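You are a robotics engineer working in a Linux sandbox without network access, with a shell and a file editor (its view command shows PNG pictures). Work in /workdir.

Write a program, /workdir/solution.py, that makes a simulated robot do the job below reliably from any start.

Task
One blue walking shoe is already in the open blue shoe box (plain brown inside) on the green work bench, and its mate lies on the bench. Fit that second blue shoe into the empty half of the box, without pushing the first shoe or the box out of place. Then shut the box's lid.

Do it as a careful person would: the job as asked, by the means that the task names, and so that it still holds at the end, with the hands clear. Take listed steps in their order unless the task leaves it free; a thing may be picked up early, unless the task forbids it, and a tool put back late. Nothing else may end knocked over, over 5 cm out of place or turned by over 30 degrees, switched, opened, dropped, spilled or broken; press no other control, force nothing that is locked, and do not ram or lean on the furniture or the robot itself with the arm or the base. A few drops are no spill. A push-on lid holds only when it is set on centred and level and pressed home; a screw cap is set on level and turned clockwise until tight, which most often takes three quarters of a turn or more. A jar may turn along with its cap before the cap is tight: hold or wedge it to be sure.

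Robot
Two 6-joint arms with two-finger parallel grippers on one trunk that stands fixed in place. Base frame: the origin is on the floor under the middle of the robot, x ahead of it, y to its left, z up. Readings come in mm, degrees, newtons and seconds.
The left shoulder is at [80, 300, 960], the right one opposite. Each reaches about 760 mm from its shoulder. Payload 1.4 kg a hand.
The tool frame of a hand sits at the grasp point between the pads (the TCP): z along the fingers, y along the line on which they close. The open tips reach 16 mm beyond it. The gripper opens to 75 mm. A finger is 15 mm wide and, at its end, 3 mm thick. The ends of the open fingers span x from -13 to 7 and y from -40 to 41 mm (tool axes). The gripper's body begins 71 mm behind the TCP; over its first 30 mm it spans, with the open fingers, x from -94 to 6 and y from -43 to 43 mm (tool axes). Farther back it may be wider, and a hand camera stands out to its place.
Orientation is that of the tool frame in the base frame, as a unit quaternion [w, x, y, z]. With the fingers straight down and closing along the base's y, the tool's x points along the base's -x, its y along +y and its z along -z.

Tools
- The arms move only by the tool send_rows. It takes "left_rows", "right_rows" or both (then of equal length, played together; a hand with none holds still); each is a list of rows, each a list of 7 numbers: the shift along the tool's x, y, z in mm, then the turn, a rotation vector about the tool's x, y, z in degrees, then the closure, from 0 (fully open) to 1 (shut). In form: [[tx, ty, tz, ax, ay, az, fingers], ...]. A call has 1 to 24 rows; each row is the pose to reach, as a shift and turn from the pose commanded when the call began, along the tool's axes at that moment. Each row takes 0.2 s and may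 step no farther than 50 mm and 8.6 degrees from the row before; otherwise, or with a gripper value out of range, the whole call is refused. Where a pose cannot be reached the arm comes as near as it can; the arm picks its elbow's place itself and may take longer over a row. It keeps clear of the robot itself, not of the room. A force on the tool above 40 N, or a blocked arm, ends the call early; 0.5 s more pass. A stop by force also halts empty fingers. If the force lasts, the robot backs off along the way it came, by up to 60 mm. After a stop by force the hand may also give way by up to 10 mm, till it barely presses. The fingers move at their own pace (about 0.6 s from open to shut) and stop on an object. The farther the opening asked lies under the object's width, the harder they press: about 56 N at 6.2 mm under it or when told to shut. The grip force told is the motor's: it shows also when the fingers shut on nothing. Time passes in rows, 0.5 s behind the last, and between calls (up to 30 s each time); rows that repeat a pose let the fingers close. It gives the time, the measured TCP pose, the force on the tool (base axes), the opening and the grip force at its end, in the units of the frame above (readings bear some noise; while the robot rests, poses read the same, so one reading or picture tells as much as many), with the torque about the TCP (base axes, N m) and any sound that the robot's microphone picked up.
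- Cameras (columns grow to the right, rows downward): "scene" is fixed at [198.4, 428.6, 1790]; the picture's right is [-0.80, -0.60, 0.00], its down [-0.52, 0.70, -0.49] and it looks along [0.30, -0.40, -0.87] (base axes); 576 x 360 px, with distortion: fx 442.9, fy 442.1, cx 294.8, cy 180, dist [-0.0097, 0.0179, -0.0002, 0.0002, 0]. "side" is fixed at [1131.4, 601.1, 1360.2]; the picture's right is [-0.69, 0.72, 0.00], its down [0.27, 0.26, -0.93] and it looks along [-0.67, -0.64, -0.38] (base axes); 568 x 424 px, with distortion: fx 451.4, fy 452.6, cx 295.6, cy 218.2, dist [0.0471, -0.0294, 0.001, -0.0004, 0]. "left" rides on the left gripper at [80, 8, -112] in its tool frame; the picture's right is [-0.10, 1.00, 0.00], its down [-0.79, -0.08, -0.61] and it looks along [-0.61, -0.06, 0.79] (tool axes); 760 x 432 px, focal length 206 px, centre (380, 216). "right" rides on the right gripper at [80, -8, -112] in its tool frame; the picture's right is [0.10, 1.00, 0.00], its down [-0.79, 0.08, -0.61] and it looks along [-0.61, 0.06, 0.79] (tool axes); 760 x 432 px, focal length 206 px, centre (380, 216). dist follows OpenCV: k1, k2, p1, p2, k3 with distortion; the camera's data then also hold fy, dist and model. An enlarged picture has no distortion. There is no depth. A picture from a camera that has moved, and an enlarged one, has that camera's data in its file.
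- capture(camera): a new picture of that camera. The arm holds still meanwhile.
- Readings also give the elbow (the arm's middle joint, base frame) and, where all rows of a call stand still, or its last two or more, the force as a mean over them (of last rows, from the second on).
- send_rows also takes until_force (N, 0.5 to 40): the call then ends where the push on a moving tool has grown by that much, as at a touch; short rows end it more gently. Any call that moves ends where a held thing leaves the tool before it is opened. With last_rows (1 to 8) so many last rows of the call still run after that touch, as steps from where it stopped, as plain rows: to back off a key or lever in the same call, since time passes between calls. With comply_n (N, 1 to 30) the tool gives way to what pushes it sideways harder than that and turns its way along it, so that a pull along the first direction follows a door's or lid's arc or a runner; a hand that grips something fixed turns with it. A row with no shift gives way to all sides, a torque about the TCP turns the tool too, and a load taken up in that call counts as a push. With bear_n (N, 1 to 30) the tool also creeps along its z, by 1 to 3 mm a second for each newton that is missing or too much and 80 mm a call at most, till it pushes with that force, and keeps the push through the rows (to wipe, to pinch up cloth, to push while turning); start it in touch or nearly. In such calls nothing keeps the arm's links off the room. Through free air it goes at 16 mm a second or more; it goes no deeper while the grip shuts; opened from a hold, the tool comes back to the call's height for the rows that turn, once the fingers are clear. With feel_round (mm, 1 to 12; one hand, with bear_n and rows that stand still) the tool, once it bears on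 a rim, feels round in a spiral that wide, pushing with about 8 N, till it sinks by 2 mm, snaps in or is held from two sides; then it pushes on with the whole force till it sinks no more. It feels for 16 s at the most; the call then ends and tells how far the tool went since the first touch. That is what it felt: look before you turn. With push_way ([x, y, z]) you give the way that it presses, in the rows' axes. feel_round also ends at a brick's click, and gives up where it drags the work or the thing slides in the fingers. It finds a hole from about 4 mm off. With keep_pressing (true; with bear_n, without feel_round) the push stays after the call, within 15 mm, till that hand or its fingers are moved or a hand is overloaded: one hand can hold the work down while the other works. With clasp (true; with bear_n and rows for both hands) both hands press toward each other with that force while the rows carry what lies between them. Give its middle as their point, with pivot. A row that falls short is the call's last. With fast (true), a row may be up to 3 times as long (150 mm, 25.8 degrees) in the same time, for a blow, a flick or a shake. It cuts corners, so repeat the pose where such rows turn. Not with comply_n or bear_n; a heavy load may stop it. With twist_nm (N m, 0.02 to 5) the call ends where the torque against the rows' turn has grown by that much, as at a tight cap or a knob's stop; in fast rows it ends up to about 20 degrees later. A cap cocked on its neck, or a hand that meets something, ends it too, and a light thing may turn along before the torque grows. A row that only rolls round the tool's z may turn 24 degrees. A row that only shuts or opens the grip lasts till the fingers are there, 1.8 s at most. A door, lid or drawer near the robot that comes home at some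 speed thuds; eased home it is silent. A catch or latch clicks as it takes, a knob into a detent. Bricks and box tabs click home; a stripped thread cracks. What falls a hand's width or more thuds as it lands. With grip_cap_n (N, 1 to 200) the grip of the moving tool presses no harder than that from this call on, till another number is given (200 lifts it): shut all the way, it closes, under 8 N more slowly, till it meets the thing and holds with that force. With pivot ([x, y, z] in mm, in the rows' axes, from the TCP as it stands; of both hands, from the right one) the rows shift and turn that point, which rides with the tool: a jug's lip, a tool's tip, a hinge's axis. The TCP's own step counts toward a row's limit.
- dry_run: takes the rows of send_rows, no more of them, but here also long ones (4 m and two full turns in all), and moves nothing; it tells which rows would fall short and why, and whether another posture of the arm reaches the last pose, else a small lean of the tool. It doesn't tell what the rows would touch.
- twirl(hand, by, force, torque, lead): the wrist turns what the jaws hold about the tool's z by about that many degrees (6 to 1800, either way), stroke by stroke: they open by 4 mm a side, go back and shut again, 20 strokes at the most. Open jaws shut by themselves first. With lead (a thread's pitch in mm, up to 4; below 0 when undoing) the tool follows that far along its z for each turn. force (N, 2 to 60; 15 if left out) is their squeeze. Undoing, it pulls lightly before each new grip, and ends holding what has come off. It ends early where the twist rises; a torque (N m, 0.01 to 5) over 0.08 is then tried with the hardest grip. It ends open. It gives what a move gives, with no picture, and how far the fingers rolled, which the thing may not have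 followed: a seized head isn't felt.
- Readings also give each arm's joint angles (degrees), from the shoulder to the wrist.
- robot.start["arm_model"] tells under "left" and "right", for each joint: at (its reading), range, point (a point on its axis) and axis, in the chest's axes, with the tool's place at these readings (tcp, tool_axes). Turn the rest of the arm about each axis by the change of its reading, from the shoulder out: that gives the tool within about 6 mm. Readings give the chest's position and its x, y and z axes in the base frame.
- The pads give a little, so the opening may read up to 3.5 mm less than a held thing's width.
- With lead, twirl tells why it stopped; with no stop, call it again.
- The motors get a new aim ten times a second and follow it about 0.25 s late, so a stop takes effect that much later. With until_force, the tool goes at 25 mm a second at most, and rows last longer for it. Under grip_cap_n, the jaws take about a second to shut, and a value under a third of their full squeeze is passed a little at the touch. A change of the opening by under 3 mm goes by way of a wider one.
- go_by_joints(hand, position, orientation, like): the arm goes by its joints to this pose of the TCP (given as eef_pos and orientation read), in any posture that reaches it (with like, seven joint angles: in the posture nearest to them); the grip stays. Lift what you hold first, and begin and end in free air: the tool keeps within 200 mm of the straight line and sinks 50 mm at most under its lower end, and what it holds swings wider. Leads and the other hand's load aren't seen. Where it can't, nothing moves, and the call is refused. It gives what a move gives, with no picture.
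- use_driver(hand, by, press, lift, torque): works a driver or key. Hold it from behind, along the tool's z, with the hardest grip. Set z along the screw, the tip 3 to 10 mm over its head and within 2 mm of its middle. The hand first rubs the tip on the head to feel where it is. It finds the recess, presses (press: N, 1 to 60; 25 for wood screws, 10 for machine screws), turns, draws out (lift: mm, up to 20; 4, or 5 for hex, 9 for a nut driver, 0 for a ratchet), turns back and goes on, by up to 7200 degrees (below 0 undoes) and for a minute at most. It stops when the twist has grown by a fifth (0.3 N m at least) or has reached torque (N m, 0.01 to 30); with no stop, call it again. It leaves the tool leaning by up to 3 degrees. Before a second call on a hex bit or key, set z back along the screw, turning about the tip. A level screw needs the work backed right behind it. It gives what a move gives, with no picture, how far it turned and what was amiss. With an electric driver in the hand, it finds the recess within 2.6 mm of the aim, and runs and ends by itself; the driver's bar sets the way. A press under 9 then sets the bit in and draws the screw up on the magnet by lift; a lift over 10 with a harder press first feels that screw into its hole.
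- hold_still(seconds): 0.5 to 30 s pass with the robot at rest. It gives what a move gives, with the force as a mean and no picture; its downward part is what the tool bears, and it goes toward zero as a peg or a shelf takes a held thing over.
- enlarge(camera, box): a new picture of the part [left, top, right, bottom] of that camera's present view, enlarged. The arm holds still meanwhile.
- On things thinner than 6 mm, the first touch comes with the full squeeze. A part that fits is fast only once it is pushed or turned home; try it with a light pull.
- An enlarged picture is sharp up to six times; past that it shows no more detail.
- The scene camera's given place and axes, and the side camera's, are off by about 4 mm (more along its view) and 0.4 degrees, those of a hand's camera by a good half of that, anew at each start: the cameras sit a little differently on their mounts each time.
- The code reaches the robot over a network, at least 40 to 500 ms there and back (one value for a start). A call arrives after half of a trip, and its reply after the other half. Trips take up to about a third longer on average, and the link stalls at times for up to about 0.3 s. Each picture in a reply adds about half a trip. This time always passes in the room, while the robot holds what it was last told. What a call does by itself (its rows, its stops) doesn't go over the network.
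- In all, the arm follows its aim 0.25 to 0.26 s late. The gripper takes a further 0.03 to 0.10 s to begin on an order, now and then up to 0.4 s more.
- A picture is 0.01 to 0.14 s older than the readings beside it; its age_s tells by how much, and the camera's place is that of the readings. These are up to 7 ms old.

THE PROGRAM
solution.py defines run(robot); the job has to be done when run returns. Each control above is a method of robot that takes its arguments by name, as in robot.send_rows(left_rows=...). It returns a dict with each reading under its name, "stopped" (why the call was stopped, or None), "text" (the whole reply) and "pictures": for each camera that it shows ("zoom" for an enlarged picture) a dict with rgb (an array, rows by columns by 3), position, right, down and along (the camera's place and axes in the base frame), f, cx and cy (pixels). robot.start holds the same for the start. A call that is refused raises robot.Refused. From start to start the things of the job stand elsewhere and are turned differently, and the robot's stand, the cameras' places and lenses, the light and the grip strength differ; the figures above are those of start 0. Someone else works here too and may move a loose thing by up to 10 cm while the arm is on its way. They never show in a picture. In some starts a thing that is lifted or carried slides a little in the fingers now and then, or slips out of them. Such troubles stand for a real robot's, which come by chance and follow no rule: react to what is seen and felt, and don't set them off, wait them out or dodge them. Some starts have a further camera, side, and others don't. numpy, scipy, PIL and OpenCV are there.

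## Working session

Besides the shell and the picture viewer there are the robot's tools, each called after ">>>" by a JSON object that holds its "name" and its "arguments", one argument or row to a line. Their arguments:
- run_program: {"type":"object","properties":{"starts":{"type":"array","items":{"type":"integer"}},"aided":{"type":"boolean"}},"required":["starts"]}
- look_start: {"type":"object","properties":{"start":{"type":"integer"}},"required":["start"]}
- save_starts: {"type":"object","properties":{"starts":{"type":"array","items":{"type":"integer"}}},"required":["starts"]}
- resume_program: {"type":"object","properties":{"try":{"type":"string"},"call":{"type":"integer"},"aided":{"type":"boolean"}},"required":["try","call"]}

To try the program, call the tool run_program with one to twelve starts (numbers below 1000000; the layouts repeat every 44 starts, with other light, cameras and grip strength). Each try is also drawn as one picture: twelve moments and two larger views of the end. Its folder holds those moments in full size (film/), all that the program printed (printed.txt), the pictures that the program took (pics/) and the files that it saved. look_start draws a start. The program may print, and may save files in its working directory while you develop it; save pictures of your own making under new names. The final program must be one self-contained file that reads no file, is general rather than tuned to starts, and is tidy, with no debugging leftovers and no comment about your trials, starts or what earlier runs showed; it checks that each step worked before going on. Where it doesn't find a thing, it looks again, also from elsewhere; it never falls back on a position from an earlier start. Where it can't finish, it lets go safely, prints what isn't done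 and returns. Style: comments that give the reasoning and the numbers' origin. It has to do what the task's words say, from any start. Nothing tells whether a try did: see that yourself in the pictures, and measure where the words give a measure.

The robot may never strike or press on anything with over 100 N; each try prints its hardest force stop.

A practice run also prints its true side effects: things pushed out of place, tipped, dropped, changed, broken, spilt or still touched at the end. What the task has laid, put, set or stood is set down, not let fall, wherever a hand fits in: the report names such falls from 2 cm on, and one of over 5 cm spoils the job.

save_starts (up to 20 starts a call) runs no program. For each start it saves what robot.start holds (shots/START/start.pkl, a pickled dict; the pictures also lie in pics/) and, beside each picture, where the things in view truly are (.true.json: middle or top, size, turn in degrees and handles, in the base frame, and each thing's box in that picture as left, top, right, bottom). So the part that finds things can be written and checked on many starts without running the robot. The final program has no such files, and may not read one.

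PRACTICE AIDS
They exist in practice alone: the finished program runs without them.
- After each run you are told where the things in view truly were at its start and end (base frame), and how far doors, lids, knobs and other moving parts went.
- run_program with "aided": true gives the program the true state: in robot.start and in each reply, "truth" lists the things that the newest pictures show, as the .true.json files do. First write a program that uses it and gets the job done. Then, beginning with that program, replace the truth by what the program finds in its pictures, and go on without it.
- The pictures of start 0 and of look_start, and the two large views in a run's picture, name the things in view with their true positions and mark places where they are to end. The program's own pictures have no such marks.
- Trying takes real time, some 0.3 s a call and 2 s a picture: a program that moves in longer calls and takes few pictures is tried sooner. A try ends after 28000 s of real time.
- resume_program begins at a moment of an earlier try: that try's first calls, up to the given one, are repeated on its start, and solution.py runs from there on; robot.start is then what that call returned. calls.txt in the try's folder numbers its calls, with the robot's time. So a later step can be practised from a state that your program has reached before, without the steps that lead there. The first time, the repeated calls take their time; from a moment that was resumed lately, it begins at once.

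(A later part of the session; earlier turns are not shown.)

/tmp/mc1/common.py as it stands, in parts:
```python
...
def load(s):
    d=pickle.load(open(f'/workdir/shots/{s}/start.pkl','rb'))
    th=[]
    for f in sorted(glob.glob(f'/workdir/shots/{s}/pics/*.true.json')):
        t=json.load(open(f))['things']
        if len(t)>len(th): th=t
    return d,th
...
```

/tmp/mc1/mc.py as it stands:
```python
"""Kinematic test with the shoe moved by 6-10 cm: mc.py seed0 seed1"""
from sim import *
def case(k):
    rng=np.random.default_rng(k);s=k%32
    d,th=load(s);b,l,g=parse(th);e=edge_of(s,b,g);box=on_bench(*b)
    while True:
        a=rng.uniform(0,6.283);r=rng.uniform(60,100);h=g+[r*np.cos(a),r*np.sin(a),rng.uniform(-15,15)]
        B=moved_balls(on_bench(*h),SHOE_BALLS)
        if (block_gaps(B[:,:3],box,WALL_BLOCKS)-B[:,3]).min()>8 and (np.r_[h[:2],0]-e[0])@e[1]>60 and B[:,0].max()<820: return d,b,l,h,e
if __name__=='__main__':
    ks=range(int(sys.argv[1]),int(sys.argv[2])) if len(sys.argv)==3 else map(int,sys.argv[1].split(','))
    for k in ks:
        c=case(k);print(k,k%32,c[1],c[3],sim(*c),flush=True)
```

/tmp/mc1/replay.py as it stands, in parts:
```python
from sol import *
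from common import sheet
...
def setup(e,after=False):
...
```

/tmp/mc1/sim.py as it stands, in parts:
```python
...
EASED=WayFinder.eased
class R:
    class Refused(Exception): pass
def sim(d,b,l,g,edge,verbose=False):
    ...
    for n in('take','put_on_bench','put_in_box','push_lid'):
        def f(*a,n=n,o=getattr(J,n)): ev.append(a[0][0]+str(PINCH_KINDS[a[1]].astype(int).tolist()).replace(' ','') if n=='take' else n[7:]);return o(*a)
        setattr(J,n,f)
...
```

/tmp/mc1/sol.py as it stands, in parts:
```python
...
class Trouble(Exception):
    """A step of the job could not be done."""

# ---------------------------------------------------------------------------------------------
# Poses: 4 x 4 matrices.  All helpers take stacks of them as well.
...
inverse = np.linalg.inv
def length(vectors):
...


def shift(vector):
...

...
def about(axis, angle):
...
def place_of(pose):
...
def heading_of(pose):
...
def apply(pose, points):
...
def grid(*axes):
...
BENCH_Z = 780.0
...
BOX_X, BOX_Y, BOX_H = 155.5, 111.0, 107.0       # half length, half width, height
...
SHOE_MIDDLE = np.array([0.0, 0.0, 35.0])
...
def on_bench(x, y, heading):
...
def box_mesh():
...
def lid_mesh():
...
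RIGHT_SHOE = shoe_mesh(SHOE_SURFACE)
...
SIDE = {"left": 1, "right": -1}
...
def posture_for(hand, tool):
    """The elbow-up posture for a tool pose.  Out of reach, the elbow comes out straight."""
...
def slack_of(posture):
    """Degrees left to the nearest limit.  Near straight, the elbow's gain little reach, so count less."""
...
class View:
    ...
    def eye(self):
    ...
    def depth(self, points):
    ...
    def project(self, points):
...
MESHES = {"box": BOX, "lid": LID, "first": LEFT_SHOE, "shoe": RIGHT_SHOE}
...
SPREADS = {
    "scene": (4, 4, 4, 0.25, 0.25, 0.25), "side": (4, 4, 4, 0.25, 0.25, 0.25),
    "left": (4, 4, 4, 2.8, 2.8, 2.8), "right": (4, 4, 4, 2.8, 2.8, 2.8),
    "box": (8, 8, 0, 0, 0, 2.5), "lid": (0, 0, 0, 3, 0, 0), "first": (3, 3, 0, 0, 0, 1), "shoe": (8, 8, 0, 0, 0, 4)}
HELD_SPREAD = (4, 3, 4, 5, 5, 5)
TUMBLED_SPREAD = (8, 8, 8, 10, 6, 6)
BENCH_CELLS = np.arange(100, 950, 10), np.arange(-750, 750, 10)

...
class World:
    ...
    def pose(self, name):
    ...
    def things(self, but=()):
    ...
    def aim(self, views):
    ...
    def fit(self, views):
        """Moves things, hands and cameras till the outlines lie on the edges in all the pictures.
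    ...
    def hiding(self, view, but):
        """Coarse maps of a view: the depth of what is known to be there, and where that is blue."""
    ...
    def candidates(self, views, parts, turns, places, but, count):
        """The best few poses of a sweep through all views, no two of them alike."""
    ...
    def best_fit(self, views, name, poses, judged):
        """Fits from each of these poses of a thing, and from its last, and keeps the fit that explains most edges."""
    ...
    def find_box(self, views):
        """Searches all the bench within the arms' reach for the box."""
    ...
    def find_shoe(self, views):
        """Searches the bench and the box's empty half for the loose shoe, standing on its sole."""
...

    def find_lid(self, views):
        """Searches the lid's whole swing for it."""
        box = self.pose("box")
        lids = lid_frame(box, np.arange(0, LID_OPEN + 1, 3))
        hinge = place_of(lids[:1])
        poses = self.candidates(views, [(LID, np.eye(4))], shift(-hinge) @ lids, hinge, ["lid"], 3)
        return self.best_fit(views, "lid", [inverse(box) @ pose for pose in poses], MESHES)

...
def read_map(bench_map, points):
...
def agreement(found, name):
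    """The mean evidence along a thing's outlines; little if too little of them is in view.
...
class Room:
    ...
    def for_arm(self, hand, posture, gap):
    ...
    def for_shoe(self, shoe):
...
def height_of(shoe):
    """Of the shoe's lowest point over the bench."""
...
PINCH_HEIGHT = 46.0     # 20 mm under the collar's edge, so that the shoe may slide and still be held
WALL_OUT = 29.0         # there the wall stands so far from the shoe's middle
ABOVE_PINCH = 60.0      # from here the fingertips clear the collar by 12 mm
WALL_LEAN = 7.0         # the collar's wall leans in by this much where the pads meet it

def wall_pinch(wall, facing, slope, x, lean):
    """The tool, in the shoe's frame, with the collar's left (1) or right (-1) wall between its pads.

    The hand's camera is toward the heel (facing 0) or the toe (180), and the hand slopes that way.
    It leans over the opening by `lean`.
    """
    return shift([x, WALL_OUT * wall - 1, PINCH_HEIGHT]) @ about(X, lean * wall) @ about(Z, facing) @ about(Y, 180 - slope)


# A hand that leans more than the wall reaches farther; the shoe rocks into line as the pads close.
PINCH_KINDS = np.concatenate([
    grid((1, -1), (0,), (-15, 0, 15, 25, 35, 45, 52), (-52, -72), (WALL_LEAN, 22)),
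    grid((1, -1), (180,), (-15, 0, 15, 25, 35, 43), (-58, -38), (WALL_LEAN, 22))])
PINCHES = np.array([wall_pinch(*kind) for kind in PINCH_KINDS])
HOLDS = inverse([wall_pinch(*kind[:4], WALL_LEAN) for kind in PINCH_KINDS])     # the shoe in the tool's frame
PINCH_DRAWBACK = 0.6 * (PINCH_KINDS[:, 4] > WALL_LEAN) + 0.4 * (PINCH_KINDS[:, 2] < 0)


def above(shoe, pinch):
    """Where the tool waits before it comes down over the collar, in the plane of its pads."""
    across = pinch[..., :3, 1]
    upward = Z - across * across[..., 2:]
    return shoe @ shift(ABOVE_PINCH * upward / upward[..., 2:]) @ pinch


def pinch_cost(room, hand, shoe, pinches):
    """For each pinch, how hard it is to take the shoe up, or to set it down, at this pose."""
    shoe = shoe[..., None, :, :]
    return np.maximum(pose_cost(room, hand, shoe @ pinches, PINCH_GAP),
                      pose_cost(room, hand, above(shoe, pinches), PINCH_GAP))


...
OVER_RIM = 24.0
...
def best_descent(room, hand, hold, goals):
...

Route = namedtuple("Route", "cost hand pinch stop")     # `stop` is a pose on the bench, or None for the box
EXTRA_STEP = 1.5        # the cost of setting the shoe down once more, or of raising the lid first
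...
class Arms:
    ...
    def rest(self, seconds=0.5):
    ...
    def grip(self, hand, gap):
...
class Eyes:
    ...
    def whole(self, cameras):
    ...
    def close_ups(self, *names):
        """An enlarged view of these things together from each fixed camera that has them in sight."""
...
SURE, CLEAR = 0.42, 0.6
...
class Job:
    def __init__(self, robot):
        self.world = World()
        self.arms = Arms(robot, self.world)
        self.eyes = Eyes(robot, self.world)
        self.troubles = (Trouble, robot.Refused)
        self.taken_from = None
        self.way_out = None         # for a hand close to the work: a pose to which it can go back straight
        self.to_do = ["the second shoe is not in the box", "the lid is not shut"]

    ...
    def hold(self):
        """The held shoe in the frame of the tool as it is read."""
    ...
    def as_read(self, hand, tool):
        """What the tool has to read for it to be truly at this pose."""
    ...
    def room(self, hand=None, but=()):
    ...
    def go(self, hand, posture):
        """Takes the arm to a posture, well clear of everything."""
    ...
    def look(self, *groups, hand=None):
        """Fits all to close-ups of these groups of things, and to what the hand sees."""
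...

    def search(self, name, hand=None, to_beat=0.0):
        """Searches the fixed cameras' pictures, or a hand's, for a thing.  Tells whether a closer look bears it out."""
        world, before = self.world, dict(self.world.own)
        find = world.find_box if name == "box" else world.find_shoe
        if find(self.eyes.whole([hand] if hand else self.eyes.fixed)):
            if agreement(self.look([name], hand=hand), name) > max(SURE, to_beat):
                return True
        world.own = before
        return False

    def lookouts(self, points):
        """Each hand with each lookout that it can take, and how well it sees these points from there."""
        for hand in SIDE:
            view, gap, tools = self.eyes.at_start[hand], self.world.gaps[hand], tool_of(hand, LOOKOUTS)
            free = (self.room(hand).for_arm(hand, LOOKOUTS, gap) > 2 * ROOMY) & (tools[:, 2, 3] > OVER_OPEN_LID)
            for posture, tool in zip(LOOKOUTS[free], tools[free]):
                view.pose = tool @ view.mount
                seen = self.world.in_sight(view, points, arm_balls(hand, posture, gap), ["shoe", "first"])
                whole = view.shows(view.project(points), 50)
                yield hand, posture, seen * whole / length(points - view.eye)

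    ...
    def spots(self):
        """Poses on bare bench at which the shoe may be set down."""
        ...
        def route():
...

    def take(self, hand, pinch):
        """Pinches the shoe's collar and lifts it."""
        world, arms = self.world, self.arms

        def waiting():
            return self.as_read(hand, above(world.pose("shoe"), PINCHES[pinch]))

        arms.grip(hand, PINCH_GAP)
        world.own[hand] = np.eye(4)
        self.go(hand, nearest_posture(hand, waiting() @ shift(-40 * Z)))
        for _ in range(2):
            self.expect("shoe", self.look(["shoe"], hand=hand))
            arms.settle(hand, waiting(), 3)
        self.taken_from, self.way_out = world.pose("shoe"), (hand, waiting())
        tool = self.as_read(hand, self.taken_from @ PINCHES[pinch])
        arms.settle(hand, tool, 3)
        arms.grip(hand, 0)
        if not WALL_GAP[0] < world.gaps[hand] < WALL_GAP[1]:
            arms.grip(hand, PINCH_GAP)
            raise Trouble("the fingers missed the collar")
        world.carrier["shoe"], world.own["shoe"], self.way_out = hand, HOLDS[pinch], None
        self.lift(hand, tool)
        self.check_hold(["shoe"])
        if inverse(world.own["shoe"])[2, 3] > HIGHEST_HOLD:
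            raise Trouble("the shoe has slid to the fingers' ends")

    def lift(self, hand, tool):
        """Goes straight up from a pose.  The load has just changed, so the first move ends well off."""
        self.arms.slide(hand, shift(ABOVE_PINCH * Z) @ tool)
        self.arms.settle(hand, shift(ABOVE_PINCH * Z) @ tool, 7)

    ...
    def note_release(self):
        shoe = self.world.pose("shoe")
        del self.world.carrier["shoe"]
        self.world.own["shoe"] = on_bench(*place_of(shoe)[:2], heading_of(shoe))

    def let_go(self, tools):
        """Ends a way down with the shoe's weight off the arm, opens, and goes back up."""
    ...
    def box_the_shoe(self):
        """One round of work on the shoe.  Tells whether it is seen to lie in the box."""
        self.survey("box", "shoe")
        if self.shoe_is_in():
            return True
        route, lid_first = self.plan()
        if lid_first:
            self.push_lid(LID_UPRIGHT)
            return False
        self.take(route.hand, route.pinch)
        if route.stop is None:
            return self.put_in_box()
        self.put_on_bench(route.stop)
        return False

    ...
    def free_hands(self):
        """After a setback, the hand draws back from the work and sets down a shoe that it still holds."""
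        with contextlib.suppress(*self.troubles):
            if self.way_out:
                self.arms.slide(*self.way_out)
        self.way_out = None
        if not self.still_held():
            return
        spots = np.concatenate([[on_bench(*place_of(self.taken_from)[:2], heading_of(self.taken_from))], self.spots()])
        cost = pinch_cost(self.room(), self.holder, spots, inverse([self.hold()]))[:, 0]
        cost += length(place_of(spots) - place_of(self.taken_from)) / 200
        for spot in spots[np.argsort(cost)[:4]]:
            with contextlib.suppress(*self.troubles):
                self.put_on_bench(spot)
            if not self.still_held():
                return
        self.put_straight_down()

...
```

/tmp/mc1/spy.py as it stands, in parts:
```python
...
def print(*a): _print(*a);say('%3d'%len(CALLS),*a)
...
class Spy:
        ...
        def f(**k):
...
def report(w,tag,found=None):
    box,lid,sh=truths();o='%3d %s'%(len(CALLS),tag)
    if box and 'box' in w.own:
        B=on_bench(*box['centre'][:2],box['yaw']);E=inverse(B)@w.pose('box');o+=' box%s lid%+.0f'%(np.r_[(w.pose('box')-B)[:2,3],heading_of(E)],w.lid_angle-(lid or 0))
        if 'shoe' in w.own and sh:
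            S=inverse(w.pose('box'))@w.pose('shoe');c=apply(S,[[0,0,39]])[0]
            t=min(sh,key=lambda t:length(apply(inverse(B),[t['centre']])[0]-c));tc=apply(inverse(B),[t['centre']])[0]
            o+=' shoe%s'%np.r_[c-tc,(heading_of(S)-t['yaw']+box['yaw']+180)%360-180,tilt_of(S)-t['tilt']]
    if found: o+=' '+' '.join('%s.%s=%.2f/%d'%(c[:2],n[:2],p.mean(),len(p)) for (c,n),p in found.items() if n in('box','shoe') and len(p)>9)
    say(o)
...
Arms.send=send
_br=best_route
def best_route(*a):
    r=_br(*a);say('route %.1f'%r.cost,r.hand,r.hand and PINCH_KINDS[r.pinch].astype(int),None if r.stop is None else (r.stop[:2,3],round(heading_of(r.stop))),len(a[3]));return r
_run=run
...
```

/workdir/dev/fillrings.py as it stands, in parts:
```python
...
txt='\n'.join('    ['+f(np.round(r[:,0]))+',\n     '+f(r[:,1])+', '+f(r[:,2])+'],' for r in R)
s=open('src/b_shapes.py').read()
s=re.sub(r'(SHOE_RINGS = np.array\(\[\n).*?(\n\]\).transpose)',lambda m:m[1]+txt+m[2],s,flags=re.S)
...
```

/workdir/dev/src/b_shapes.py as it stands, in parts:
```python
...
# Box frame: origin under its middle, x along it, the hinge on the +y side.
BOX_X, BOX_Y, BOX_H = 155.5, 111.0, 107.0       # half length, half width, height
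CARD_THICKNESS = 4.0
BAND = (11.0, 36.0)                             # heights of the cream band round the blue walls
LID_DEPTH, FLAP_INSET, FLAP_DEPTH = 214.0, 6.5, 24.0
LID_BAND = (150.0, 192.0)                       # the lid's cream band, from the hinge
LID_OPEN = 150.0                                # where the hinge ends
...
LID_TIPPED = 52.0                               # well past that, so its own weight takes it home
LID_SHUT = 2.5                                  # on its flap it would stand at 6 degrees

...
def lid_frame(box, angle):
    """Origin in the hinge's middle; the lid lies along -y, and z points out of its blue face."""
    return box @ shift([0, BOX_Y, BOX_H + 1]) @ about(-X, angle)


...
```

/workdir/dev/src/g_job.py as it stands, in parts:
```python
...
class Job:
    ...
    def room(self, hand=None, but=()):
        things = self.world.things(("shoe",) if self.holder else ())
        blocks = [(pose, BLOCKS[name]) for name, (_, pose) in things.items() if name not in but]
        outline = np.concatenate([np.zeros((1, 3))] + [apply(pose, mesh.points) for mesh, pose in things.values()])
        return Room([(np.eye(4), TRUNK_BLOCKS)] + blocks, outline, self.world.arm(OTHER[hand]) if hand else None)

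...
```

View /tmp/v.png

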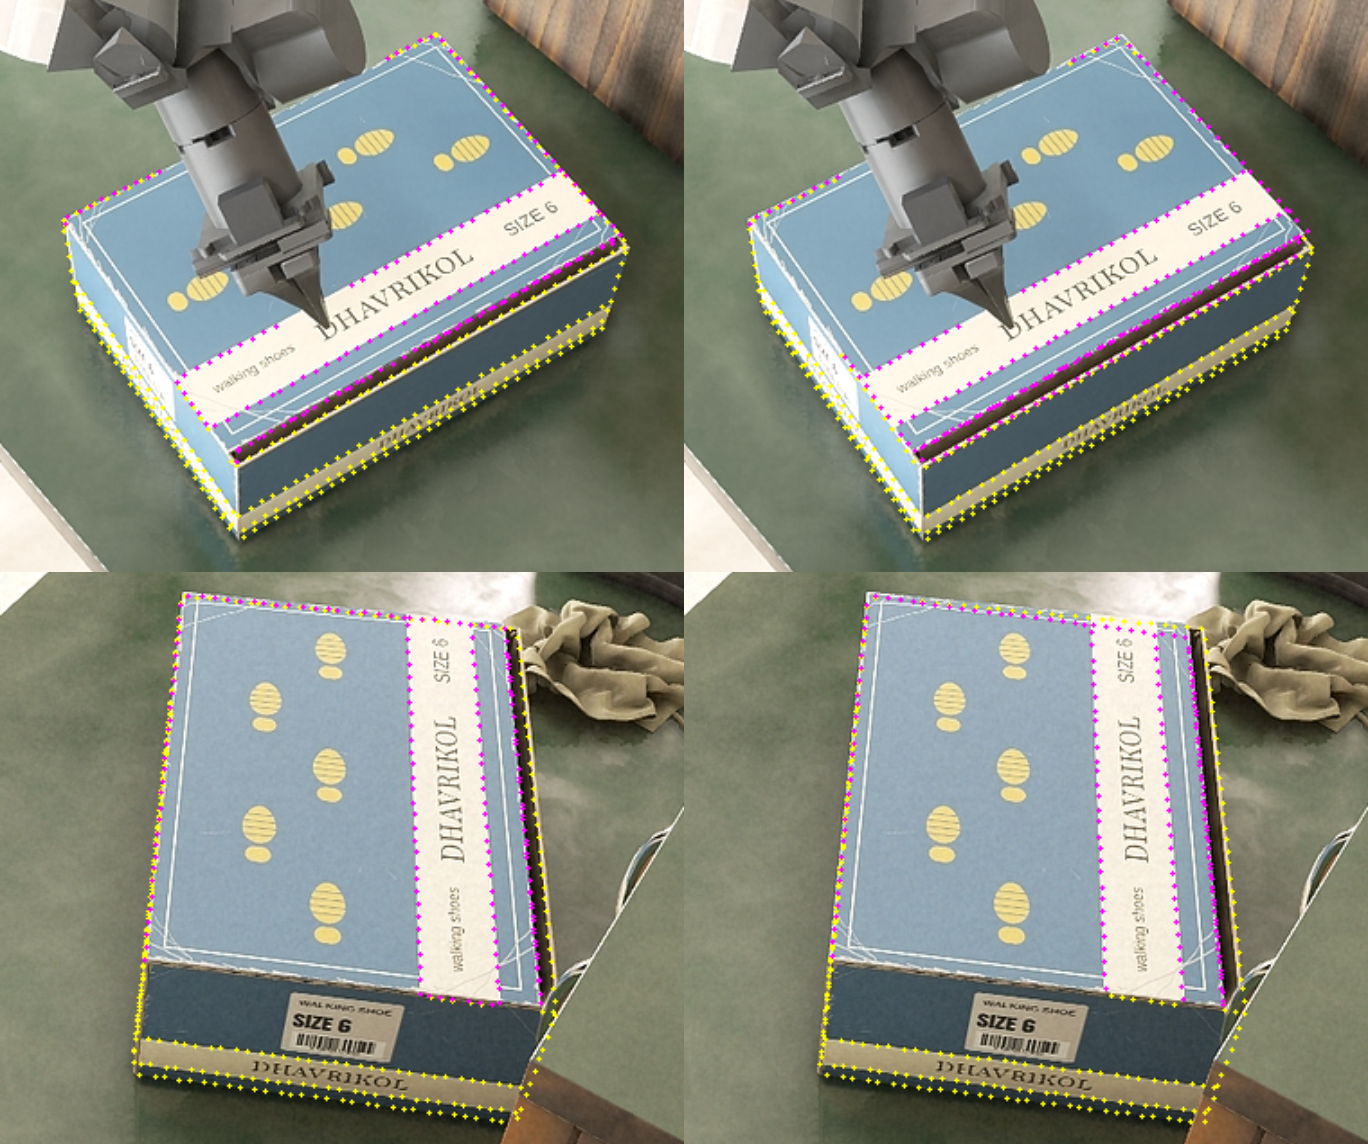

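```bash
cd /workdir/dev; export OMP_NUM_THREADS=1 OPENBLAS_NUM_THREADS=1; cat > calib.py <<'E'
from replay import *
import sol,time,multiprocessing as mp
E=[]
for r in sorted(glob.glob('../runs/01[012]*/log.pkl')):
    L,C=pickle.load(open(r,'rb'))
    es=[L[-1]]+[e for e in L if e['call'] in(11,12)][-1:]
    for e in es:
        w,vs=setup(e,True)
        if e is not L[-1]: vs=vs[:len(vs)//2]
        if not vs: continue
        if w.lid_angle<10: E.append((w,vs,dict(w.own),0))
        elif w.lid_angle>140: E.append((w,vs,dict(w.own),150))
print(len(E))
sol.SPREADS['lid']=(0,0,0,0.01,0,0)
names='BX BY BH B0 B1 HY HZ LD L0 L1 LZ FD'.split()
p0=np.array([155.5,111,107,11,36,111,108,214,150,192,0,24.])
def score(p):
    BX,BY,BH,B0,B1,HY,HZ,LD,L0,L1,LZ,FD=p
    sol.BOX_X,sol.BOX_Y,sol.BOX_H,sol.BAND,sol.LID_DEPTH,sol.LID_BAND,sol.FLAP_DEPTH=BX,BY,BH,(B0,B1),LD,(L0,L1),FD
    sol.MESHES['box']=sol.box_mesh();sol.MESHES['lid']=sol.lid_mesh();out=[]
    for w,vs,own,a in E:
        w.own=dict(own);w.own.pop('shoe',None)
        if a==0: w.own.pop('first')
        w.own['lid']=shift([0,HY,HZ])@about(-X,a)@shift([0,0,LZ]);f=w.fit(vs)
        out.append(np.concatenate([v for k,v in f.items() if k[1] in('box','lid')]).mean())
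    return np.array(out)
if __name__=='__main__':
  A=np.array([e[3] for e in E])==0
  with mp.Pool(2) as P:
    for it,h in enumerate((2,2,1.5,1.5,1,1)):
        t=time.time();R=P.map(score,[p0]+[p0+s*h*e for e in np.eye(len(p0)) for s in(1,-1)]);S=np.array([r.mean() for r in R])
        g=(S[1::2]-S[2::2])/2/h;c=np.maximum((2*S[0]-S[1::2]-S[2::2])/h/h,0.0012)
        print(dict(zip(names,p0.round(1).tolist())),'%.3f %.3f'%(R[0][A].mean(),R[0][~A].mean()),'%.0fs'%(time.time()-t),flush=True)
        p0=p0+np.clip(0.7*g/c,-h,h)
  print(p0)
E
sleep 400; wc -l /tmp/mc1/*.txt; cat /tmp/mc1/[ab].txt | grep -v OK | cut -c1-200; grep -h "!\|m12" /tmp/mc1/[ab].txt | cut -c1-220; nohup python calib.py > /tmp/calib.txt 2>&1 &
```

```text
   64 /tmp/mc1/a.txt
   64 /tmp/mc1/b.txt
  128 total
112 16 [617.  56. -19.] [ 651. -260.   87.] !hand can bring the shoe into the box from where it lies. !hand can bring the shoe into the box from where it lies. !hand can bring the shoe into the box fr
6 6 [569. 368. 125.] [603. -37.   1.] {m12 8@2} l[-1,0,35,-72,7] box d OK top 234 46s
36 4 [ 412. -128. -166.] [ 424. -493.   96.] r[1,180,35,-58,7] box {m12 L21@2} d OK top 272 25s
38 6 [569. 368. 125.] [605. -13.  12.] {m12 8@2} l[-1,0,35,-72,22] box d OK top 183 34s
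51 19 [ 649. -139. -175.] [ 584. -451.  -78.] d r[1,0,0,-52,22] bench ! arm cannot set the shoe down there with this hold. bench r[-1,0,45,-72,7] box {m22 L37@9} d OK top 363 39s
70 6 [569. 368. 125.] [610.  42.  -0.] {m12 8@2} l[-1,0,25,-72,7] box d OK top 229 53s
100 4 [ 412. -128. -166.] [ 389. -507.   95.] r[1,180,35,-58,7] box {m12 L29@9} d OK top 270 22s
102 6 [569. 368. 125.] [649.  65.   4.] {m12 8@2} l[-1,0,25,-72,22] box d OK top 238 29s
112 16 [617.  56. -19.] [ 651. -260.   87.] !hand can bring the shoe into the box from where it lies. !hand can bring the shoe into the box from where it lies. !hand can bring the shoe into the box from where it lies. !h
```

```bash
cd /workdir/dev; export OMP_NUM_THREADS=1 OPENBLAS_NUM_THREADS=1; cat /tmp/calib.txt; python - <<'E'
p='src/e_plan.py';s=open(p).read()
a=s.index("def wall_pinch(");b=s.index("def above(")
s=s[:a]+'''def wall_pinch(wall, facing, slope, x, lean):
    """The tool, in the shoe's frame, with the collar's left (1) or right (-1) wall between its pads.

    The hand's camera is toward the heel (facing 0) or the toe (180), and the hand slopes that way.
    It leans over the opening by `lean`; leaning far, it moves out to keep off the other wall.
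    """
    return (shift([x, WALL_OUT * wall - 1, PINCH_HEIGHT]) @ about(X, lean * wall) @ shift(max(lean - 19, 0) / 2 * wall * Y)
            @ about(Z, facing) @ about(Y, 180 - slope))


HOLD_KINDS = np.concatenate([grid((1, -1), (0,), (-15, 0, 15, 25, 35, 45, 52), (-52, -72)),
                             grid((1, -1), (180,), (-15, 0, 15, 25, 35, 43), (-58, -38))])
# The shoe rocks into line as the pads close, so each hold can be taken with several leans.  A hand that
# leans more than the wall reaches farther; one that leans outward can take a shoe that lies on its side.
LEANS, LEAN_DRAWBACKS = (WALL_LEAN, 22, 35, -25), np.array([0, 0.6, 4, 4])
PINCHES = np.array([[wall_pinch(*kind, lean) for lean in LEANS] for kind in HOLD_KINDS])
HOLDS = inverse(PINCHES[:, 0])      # the shoe in the tool's frame


'''+s[b:]
s=s.replace('''    """For each pinch, how hard it is to take the shoe up, or to set it down, at this pose."""
    shoe = shoe[..., None, :, :]
''','''    """How hard it is to take the shoe up, or to set it down, at these poses with these pinches."""
''')
a=s.index("Route = namedtuple");b=s.index("# ------",a)
s=s[:a]+'''Route = namedtuple("Route", "cost hand pinch hold stop")    # `stop` is a pose on the bench, or None for the box
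EXTRA_STEP = 1.5        # the cost of setting the shoe down once more, or of raising the lid first


def best_route(room, shoe, goals, spots):
    """The first leg of the cheapest way into the box, with up to two stops at `spots` on the bench."""
    def costs(poses, leans):
        """By pose, by hand and hold, and by lean."""
        return np.concatenate([pinch_cost(room, hand, poses[:, None, None], PINCHES[:, :leans]) + LEAN_DRAWBACKS[:leans]
                               for hand in SIDE], 1)

    by_lean = costs(shoe[None], len(LEANS))[0]
    take = by_lean.min(1)
    if not np.isfinite(take).any():
        return Route(np.inf, None, None, None, None)
    onward = finish = np.array([best_descent(room, hand, hold, goals)[0] for hand in SIDE for hold in HOLDS])
    if (take + finish).min() > take.min() + EXTRA_STEP + finish.min() and len(spots):
        there = np.concatenate([costs(part, 2) for part in np.array_split(spots, len(spots) // 50 + 1)])
        set_down = there[..., 0] + EXTRA_STEP + length(place_of(spots) - place_of(shoe))[:, None] / 750
        for _ in range(2):
            by_stop = set_down + (there.min(2) + onward).min(1, keepdims=True)
            onward = np.minimum(finish, by_stop.min(0))
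    best = np.argmin(take + onward)
    hand, kind = divmod(best, len(HOLDS))
    stop = spots[by_stop[:, best].argmin()] if onward[best] < finish[best] else None
    return Route(take[best] + onward[best], list(SIDE)[hand], PINCHES[kind, by_lean[best].argmin()], HOLDS[kind], stop)


'''+s[b:]
open(p,'w').write(s)

p='src/d_vision.py';s=open(p).read()
s=s.replace('''    def find_lid(self''','''    def find_toppled_shoe(self, views, near):
        """Searches round a place, on the box too, for the shoe lying any way up."""
        places = grid(*(near[:2, None] + np.arange(-204, 205, 12)), BENCH_Z + np.arange(38, 150, 14))
        # So many turns can be tried only at the few places that lie amid blue which nothing else explains.
        self.aim(views)
        blueness = np.zeros(len(places))
        for view in views:
            blue = view.maps[2::4, 2::4, 0] * ~self.hiding(view, ["shoe"])[1]
            blue = ndimage.gaussian_filter(blue, 10 * view.focal / max(view.depth(near), 200), mode="constant")
            blueness += np.sqrt(ndimage.map_coordinates(blue, (view.project(places).T[::-1] - 2) / 4, order=1))
        places = places[np.argsort(-blueness)[:700]]
        poses = self.candidates(views, [(RIGHT_SHOE, shift(-SHOE_MIDDLE))], TOPPLED_TURNS, places, ["shoe"], 10)
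        return self.best_fit(views, "shoe", [pose @ shift(-SHOE_MIDDLE) for pose in poses], ["shoe"])

    def find_lid(self''')
s=s.replace("TUMBLED_SPREAD","TOPPLED_SPREAD")
s=s.replace("BENCH_CELLS = np","TOPPLED_TURNS = np.array([about(Z, heading) @ about(Y, pitch) @ about(X, roll)\n                          for heading, pitch, roll in grid(range(0, 360, 15), (-22, 0, 22), range(-98, 99, 28))])\nBENCH_CELLS = np",1)
open(p,'w').write(s)

p='src/g_job.py';s=open(p).read()
a=s.index("    def search(self");b=s.index("    def lookouts(")
s=s[:a]+'''    def guesses(self, name, hand):
        """Searches the fixed cameras' pictures, or a hand's, for a thing: in each way in which it may lie."""
        world, views = self.world, self.eyes.whole([hand] if hand else self.eyes.fixed)
        yield world.find_box(views) if name == "box" else world.find_shoe(views)
        if name == "shoe" and self.last_touched is not None and world.find_toppled_shoe(views, self.last_touched):
            middle = place_of(world.pose("shoe") @ shift(SHOE_MIDDLE))
            yield hand or world.find_toppled_shoe(self.eyes.close_ups("shoe"), middle)

    def search(self, name, hand=None, to_beat=0.0):
        """Tells whether a search finds a thing, and a closer look bears that out."""
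        best, found = (max(SURE, to_beat), dict(self.world.own)), False
        for _ in filter(None, self.guesses(name, hand)):
            seen = agreement(self.look([name], hand=hand), name)
            if seen > best[0]:
                best, found = (seen, dict(self.world.own)), True
            if seen > CLEAR:
                break
        self.world.own = best[1]
        return found

'''+s[b:]
s=s.replace("        self.taken_from = None\n","        self.taken_from = self.last_touched = None\n")
s=s.replace("    def take(self, hand, pinch):","    def take(self, hand, pinch, hold):").replace("PINCHES[pinch]","pinch").replace("HOLDS[pinch]","hold")
s=s.replace("self.take(route.hand, route.pinch)","self.take(route.hand, route.pinch, route.hold)")
s=s.replace("        tool = self.as_read(hand, self.taken_from @ pinch)\n","        self.last_touched, tool = place_of(self.taken_from), self.as_read(hand, self.taken_from @ pinch)\n")
s=s.replace('''        self.lift(hand, tool)
''','''        in_box = (np.abs(place_of(inverse(world.pose("box")) @ self.taken_from))[:2] < (BOX_X, BOX_Y)).all()
        self.lift(hand, tool, max(ABOVE_PINCH, in_box * (BOX_H + OVER_RIM - height_of(self.taken_from))))
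''')
s=s.replace('''    def lift(self, hand, tool):''','''    def lift(self, hand, tool, height=ABOVE_PINCH):''').replace("hand, shift(ABOVE_PINCH * Z) @ tool","hand, shift(height * Z) @ tool")
s=s.replace('''        self.world.own["shoe"] = on_bench(*place_of(shoe)[:2], heading_of(shoe))
''','''        self.world.own["shoe"] = on_bench(*place_of(shoe)[:2], heading_of(shoe))
        self.last_touched = place_of(shoe)
''')
s=s.replace("spots, inverse([self.hold()]))[:, 0]","spots, inverse(self.hold()))")
open(p,'w').write(s)

s=open('spy.py').read()
s=s.replace("r.hand and PINCH_KINDS[r.pinch].astype(int)","r.hand and kind_of(r.pinch)")
s=s.replace("_br=best_route","""def kind_of(p):
    k,l=np.argwhere(np.abs(PINCHES-p).max((2,3))<1e-6)[0];return str(HOLD_KINDS[k].astype(int).tolist()+[LEANS[l]]).replace(' ','')
if DROP:
    _pib=Job.put_in_box
    def pib(s):
        if getattr(s,'dropped',0): return _pib(s)
        s.dropped=1;h=s.holder;rng=np.random.default_rng(int(abs(s.world.read['scene'][0,3])*10));room=s.room(h);side=rng.random()<.35
        for _ in range(20000):
            if side:
                g=shift([*rng.uniform(-100,100,2),0])@s.taken_from@about(Z,rng.uniform(-50,50))@about(X,rng.choice([-1,1])*75);g=shift((50-height_of(g))*Z)@g
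            else:
                g=s.world.pose('box')@shift([rng.uniform(-110,110),rng.uniform(-130,10),0])@about(Z,rng.uniform(-35,35)+180*rng.integers(2))@about(X,rng.uniform(-20,20));g=shift((140-height_of(g))*Z)@g
            q=posture_for(h,g@inverse(s.hold()))
            if slack_of(q)>5 and room.for_arm(h,q,7)>25 and room.for_shoe(g)>25 and read_map(s.world.inside,place_of(g)[None])[0]>110: break
        s.go(h,q);s.arms.rest();s.arms.grip(h,30);s.arms.grip(h,0);raise Trouble('DEV DROP')
    Job.put_in_box=pib
_br=best_route""")
s=s.replace("""            S=inverse(w.pose('box'))""","""            S=inverse(w.pose('box'))""")
open('spy.py','w').write(s)
s=open('sim.py').read()
s=s.replace("str(PINCH_KINDS[a[1]].astype(int).tolist()).replace(' ','')","kind_of(a[1])").replace("class R:","""def kind_of(p):
    k,l=np.argwhere(np.abs(PINCHES-p).max((2,3))<1e-6)[0];return str(HOLD_KINDS[k].astype(int).tolist()+[LEANS[l]]).replace(' ','')
class R:""")
open('sim.py','w').write(s)
E
cat > build.sh <<'E'
# sh build.sh [spy|noside] [drop]: writes dev/sol.py and ../solution.py (with the logging wrapper if asked; drop = let the shoe fall once, to test recovery)
cd /workdir/dev; cat src/[a-z]_*.py > sol.py; cp sol.py ../solution.py
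if [ -n "$1" ]; then echo "NOSIDE='$1'=='noside';DROP='$2'=='drop'" >> ../solution.py; cat spy.py >> ../solution.py; fi
E
sleep 200; cat /tmp/calib.txt
```

```text
40
{'BX': 155.5, 'BY': 111.0, 'BH': 107.0, 'B0': 11.0, 'B1': 36.0, 'HY': 111.0, 'HZ': 108.0, 'LD': 214.0, 'L0': 150.0, 'L1': 192.0, 'LZ': 0.0, 'FD': 24.0} 0.751 0.738 37s
40
{'BX': 155.5, 'BY': 111.0, 'BH': 107.0, 'B0': 11.0, 'B1': 36.0, 'HY': 111.0, 'HZ': 108.0, 'LD': 214.0, 'L0': 150.0, 'L1': 192.0, 'LZ': 0.0, 'FD': 24.0} 0.751 0.738 37s
{'BX': 156.0, 'BY': 110.7, 'BH': 105.8, 'B0': 9.0, 'B1': 37.8, 'HY': 111.3, 'HZ': 110.0, 'LD': 212.3, 'L0': 149.2, 'L1': 193.4, 'LZ': 1.4, 'FD': 25.6} 0.831 0.763 37s
{'BX': 155.8, 'BY': 111.0, 'BH': 105.9, 'B0': 8.2, 'B1': 37.9, 'HY': 111.2, 'HZ': 111.4, 'LD': 212.5, 'L0': 148.5, 'L1': 192.9, 'LZ': 1.2, 'FD': 27.3} 0.842 0.775 37s
{'BX': 156.1, 'BY': 110.7, 'BH': 105.9, 'B0': 8.2, 'B1': 37.9, 'HY': 111.4, 'HZ': 111.4, 'LD': 212.3, 'L0': 148.2, 'L1': 192.7, 'LZ': 1.0, 'FD': 27.6} 0.845 0.774 35s
{'BX': 155.9, 'BY': 110.7, 'BH': 105.9, 'B0': 8.3, 'B1': 37.9, 'HY': 111.3, 'HZ': 111.6, 'LD': 212.2, 'L0': 148.2, 'L1': 192.5, 'LZ': 1.0, 'FD': 27.8} 0.845 0.774 35s
{'BX': 155.8, 'BY': 110.6, 'BH': 105.9, 'B0': 7.4, 'B1': 37.8, 'HY': 111.3, 'HZ': 111.7, 'LD': 212.1, 'L0': 147.9, 'L1': 192.6, 'LZ': 0.8, 'FD': 27.9} 0.846 0.779 33s
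[155.7 110.5 105.8   7.7  37.7 111.4 111.7 212.  148.  192.4   0.6  27.9]
```

```bash
cd /workdir/dev; export OMP_NUM_THREADS=1 OPENBLAS_NUM_THREADS=1; python - <<'E'
p='src/b_shapes.py';s=open(p).read()
s=s.replace("155.5, 111.0, 107.0","156.0, 111.0, 106.0").replace("BAND = (11.0, 36.0)  ","BAND = (8.0, 38.0)   ").replace("214.0, 6.5, 24.0","212.0, 6.5, 28.0").replace("(150.0, 192.0)","(148.0, 192.0)")
s=s.replace("LID_DEPTH, FLAP_INSET, FLAP_DEPTH =","HINGE_H = 112.0                                 # of the shut lid's upper face\nLID_DEPTH, FLAP_INSET, FLAP_DEPTH =").replace("BOX_H + 1]","HINGE_H]")
open(p,'w').write(s)
E
sh build.sh spy drop; cat > x3.py <<'E'
from replay import *
o=[]
for r in sorted(glob.glob('../runs/01[012]*/log.pkl')):
    L,C=pickle.load(open(r,'rb'));w,vs=setup(L[-1],True);w.lid_angle=w.lid_angle;w.fit(vs);f=w.fit(vs);o.append('%s:%.1f/%.2f'%(r[17:-8],w.lid_angle,agreement(f,'lid')))
print(*o)
E
python x3.py; (python sim.py $(seq 0 15) > /tmp/a.txt &  python sim.py $(seq 16 31) > /tmp/b.txt; wait); cat /tmp/a.txt /tmp/b.txt | grep -v "^[0-9]* r[^ ]*,7\] box d OK"; python mc.py 112,51
```

```text
0:0.2/0.92 1:0.2/0.86 10:0.2/0.84 16:-1.5/0.92 19:97.0/0.24 20:-0.6/0.92 26:-0.1/0.71 5:0.5/0.75 8:-0.3/0.91 9:-0.0/0.85 11:-0.7/0.95 12:-0.7/0.95 19:100.1/0.61 21:-0.5/0.89 23:-0.7/0.93 27:-0.6/0.98 28:-0.9/0.96 30:-0.6/0.85 14:-1.0/0.92 15:1.0/0.88 18:-0.3/0.91 22:0.6/0.93 24:-0.8/0.93 25:0.3/0.91 29:-1.5/0.90 31:-0.7/0.94 44:-0.4/0.88 63:0.3/0.75
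0 d r[1,180,43,-58,7.0] bench l[-1,0,45,-72,7.0] box {m22 L36@2} d OK top 364 28s
1 r[-1,180,43,-38,7.0] box d OK top 145 11s
2 r[1,180,15,-38,7.0] bench r[-1,0,45,-72,7.0] box {m22 L41@9} d OK top 284 28s
3 r[1,0,45,-72,7.0] box d OK top 155 12s
4 d r[1,180,15,-38,7.0] box {m22 L39@9} d OK top 363 31s
5 r[1,180,15,-38,7.0] box d OK top 154 12s
6 {m12 17@2} r[-1,0,45,-72,7.0] bench l[-1,0,35,-72,7.0] box d OK top 249 35s
7 r[1,0,25,-72,7.0] box d OK top 154 12s
8 r[1,0,35,-72,7.0] box d OK top 154 10s
9 r[1,0,15,-72,7.0] box d OK top 154 10s
10 r[1,0,25,-72,7.0] box d OK top 154 11s
11 r[1,0,15,-72,7.0] box d OK top 154 13s
12 r[1,0,35,-72,7.0] box d OK top 154 12s
13 r[1,180,43,-58,7.0] box d {m22 39@2} OK top 155 12s
14 r[1,0,25,-72,7.0] box d OK top 153 11s
15 r[-1,180,43,-58,7.0] box d OK top 157 10s
16 r[-1,180,43,-38,22] box d OK top 153 9s
17 d r[1,180,15,-58,7.0] bench l[1,180,43,-38,7.0] box {m22 L38@9} d OK top 329 45s
18 r[1,0,15,-72,7.0] box d OK top 154 10s
19 d r[-1,0,15,-72,7.0] box {m22 L38@2} d OK top 153 21s
20 d r[1,180,35,-38,7.0] box {m22 L36@9} d OK top 364 30s
21 r[1,0,25,-52,7.0] bench l[1,0,35,-72,7.0] box d OK top 154 18s
22 r[-1,180,43,-38,7.0] box d OK top 158 13s
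23 r[1,180,35,-58,7.0] box {m22 L40@9} d OK top 283 19s
24 r[-1,180,43,-38,7.0] box d OK top 154 10s
25 r[-1,180,43,-58,7.0] box d OK top 156 10s
26 r[-1,0,45,-72,7.0] box d OK top 196 11s
27 r[-1,0,45,-72,7.0] box {m22 L43@2} d OK top 285 20s
28 d r[1,180,43,-58,7.0] bench l[-1,0,45,-72,7.0] box {m22 L39@9} d OK top 330 29s
29 r[1,180,43,-38,7.0] box d OK top 187 11s
30 r[-1,180,43,-58,7.0] bench l[-1,0,45,-72,7.0] box d OK top 211 34s
31 r[1,0,35,-72,7.0] box d OK top 154 9s
112 16 [617.  56. -19.] [ 651. -260.   87.] r[1,0,25,-52,-25] box d OK top 141 15s
51 19 [ 649. -139. -175.] [ 584. -451.  -78.] d r[1,0,0,-52,22] bench ! arm cannot set the shoe down there with this hold. bench r[-1,0,45,-72,7.0] box {m22 L37@9} d OK top 366 43s
```

```bash
cd /workdir/dev; export OMP_NUM_THREADS=1 OPENBLAS_NUM_THREADS=1; python - <<'E'
p='src/b_shapes.py';s=open(p).read()
s=s.replace("LID_SHUT = 2.5                                  # on its flap it would stand at 6 degrees","LID_SHUT = 3.5                                  # half the angle at which it would stand on its flap")
open(p,'w').write(s)
p='src/g_job.py';s=open(p).read()
s=s.replace('''        outline = np.concatenate([np.zeros((1, 3))] + [apply(pose, mesh.points) for mesh, pose in things.values()])
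''','''        outline = np.concatenate([apply(pose, mesh.points) for mesh, pose in (*things.values(), (RIGHT_SHOE, self.taken_from))])
''').replace("        self.taken_from = self.last_touched = None\n","        self.taken_from = np.eye(4)\n        self.last_touched = None    # where a hand last had the shoe, and so may have toppled it\n")
open(p,'w').write(s)
E
sh build.sh spy drop; python mc.py 51,
```

```text
51 19 [ 649. -139. -175.] [ 584. -451.  -78.] d r[1,0,0,-52,22] bench r[-1,0,45,-72,7.0] box {m22 L37@9} d OK top 345 32sTraceback (most recent call last):
  File "/workdir/dev/mc.py", line 12, in <module>
    for k in ks:
             ^^
ValueError: invalid literal for int() with base 10: ''
```

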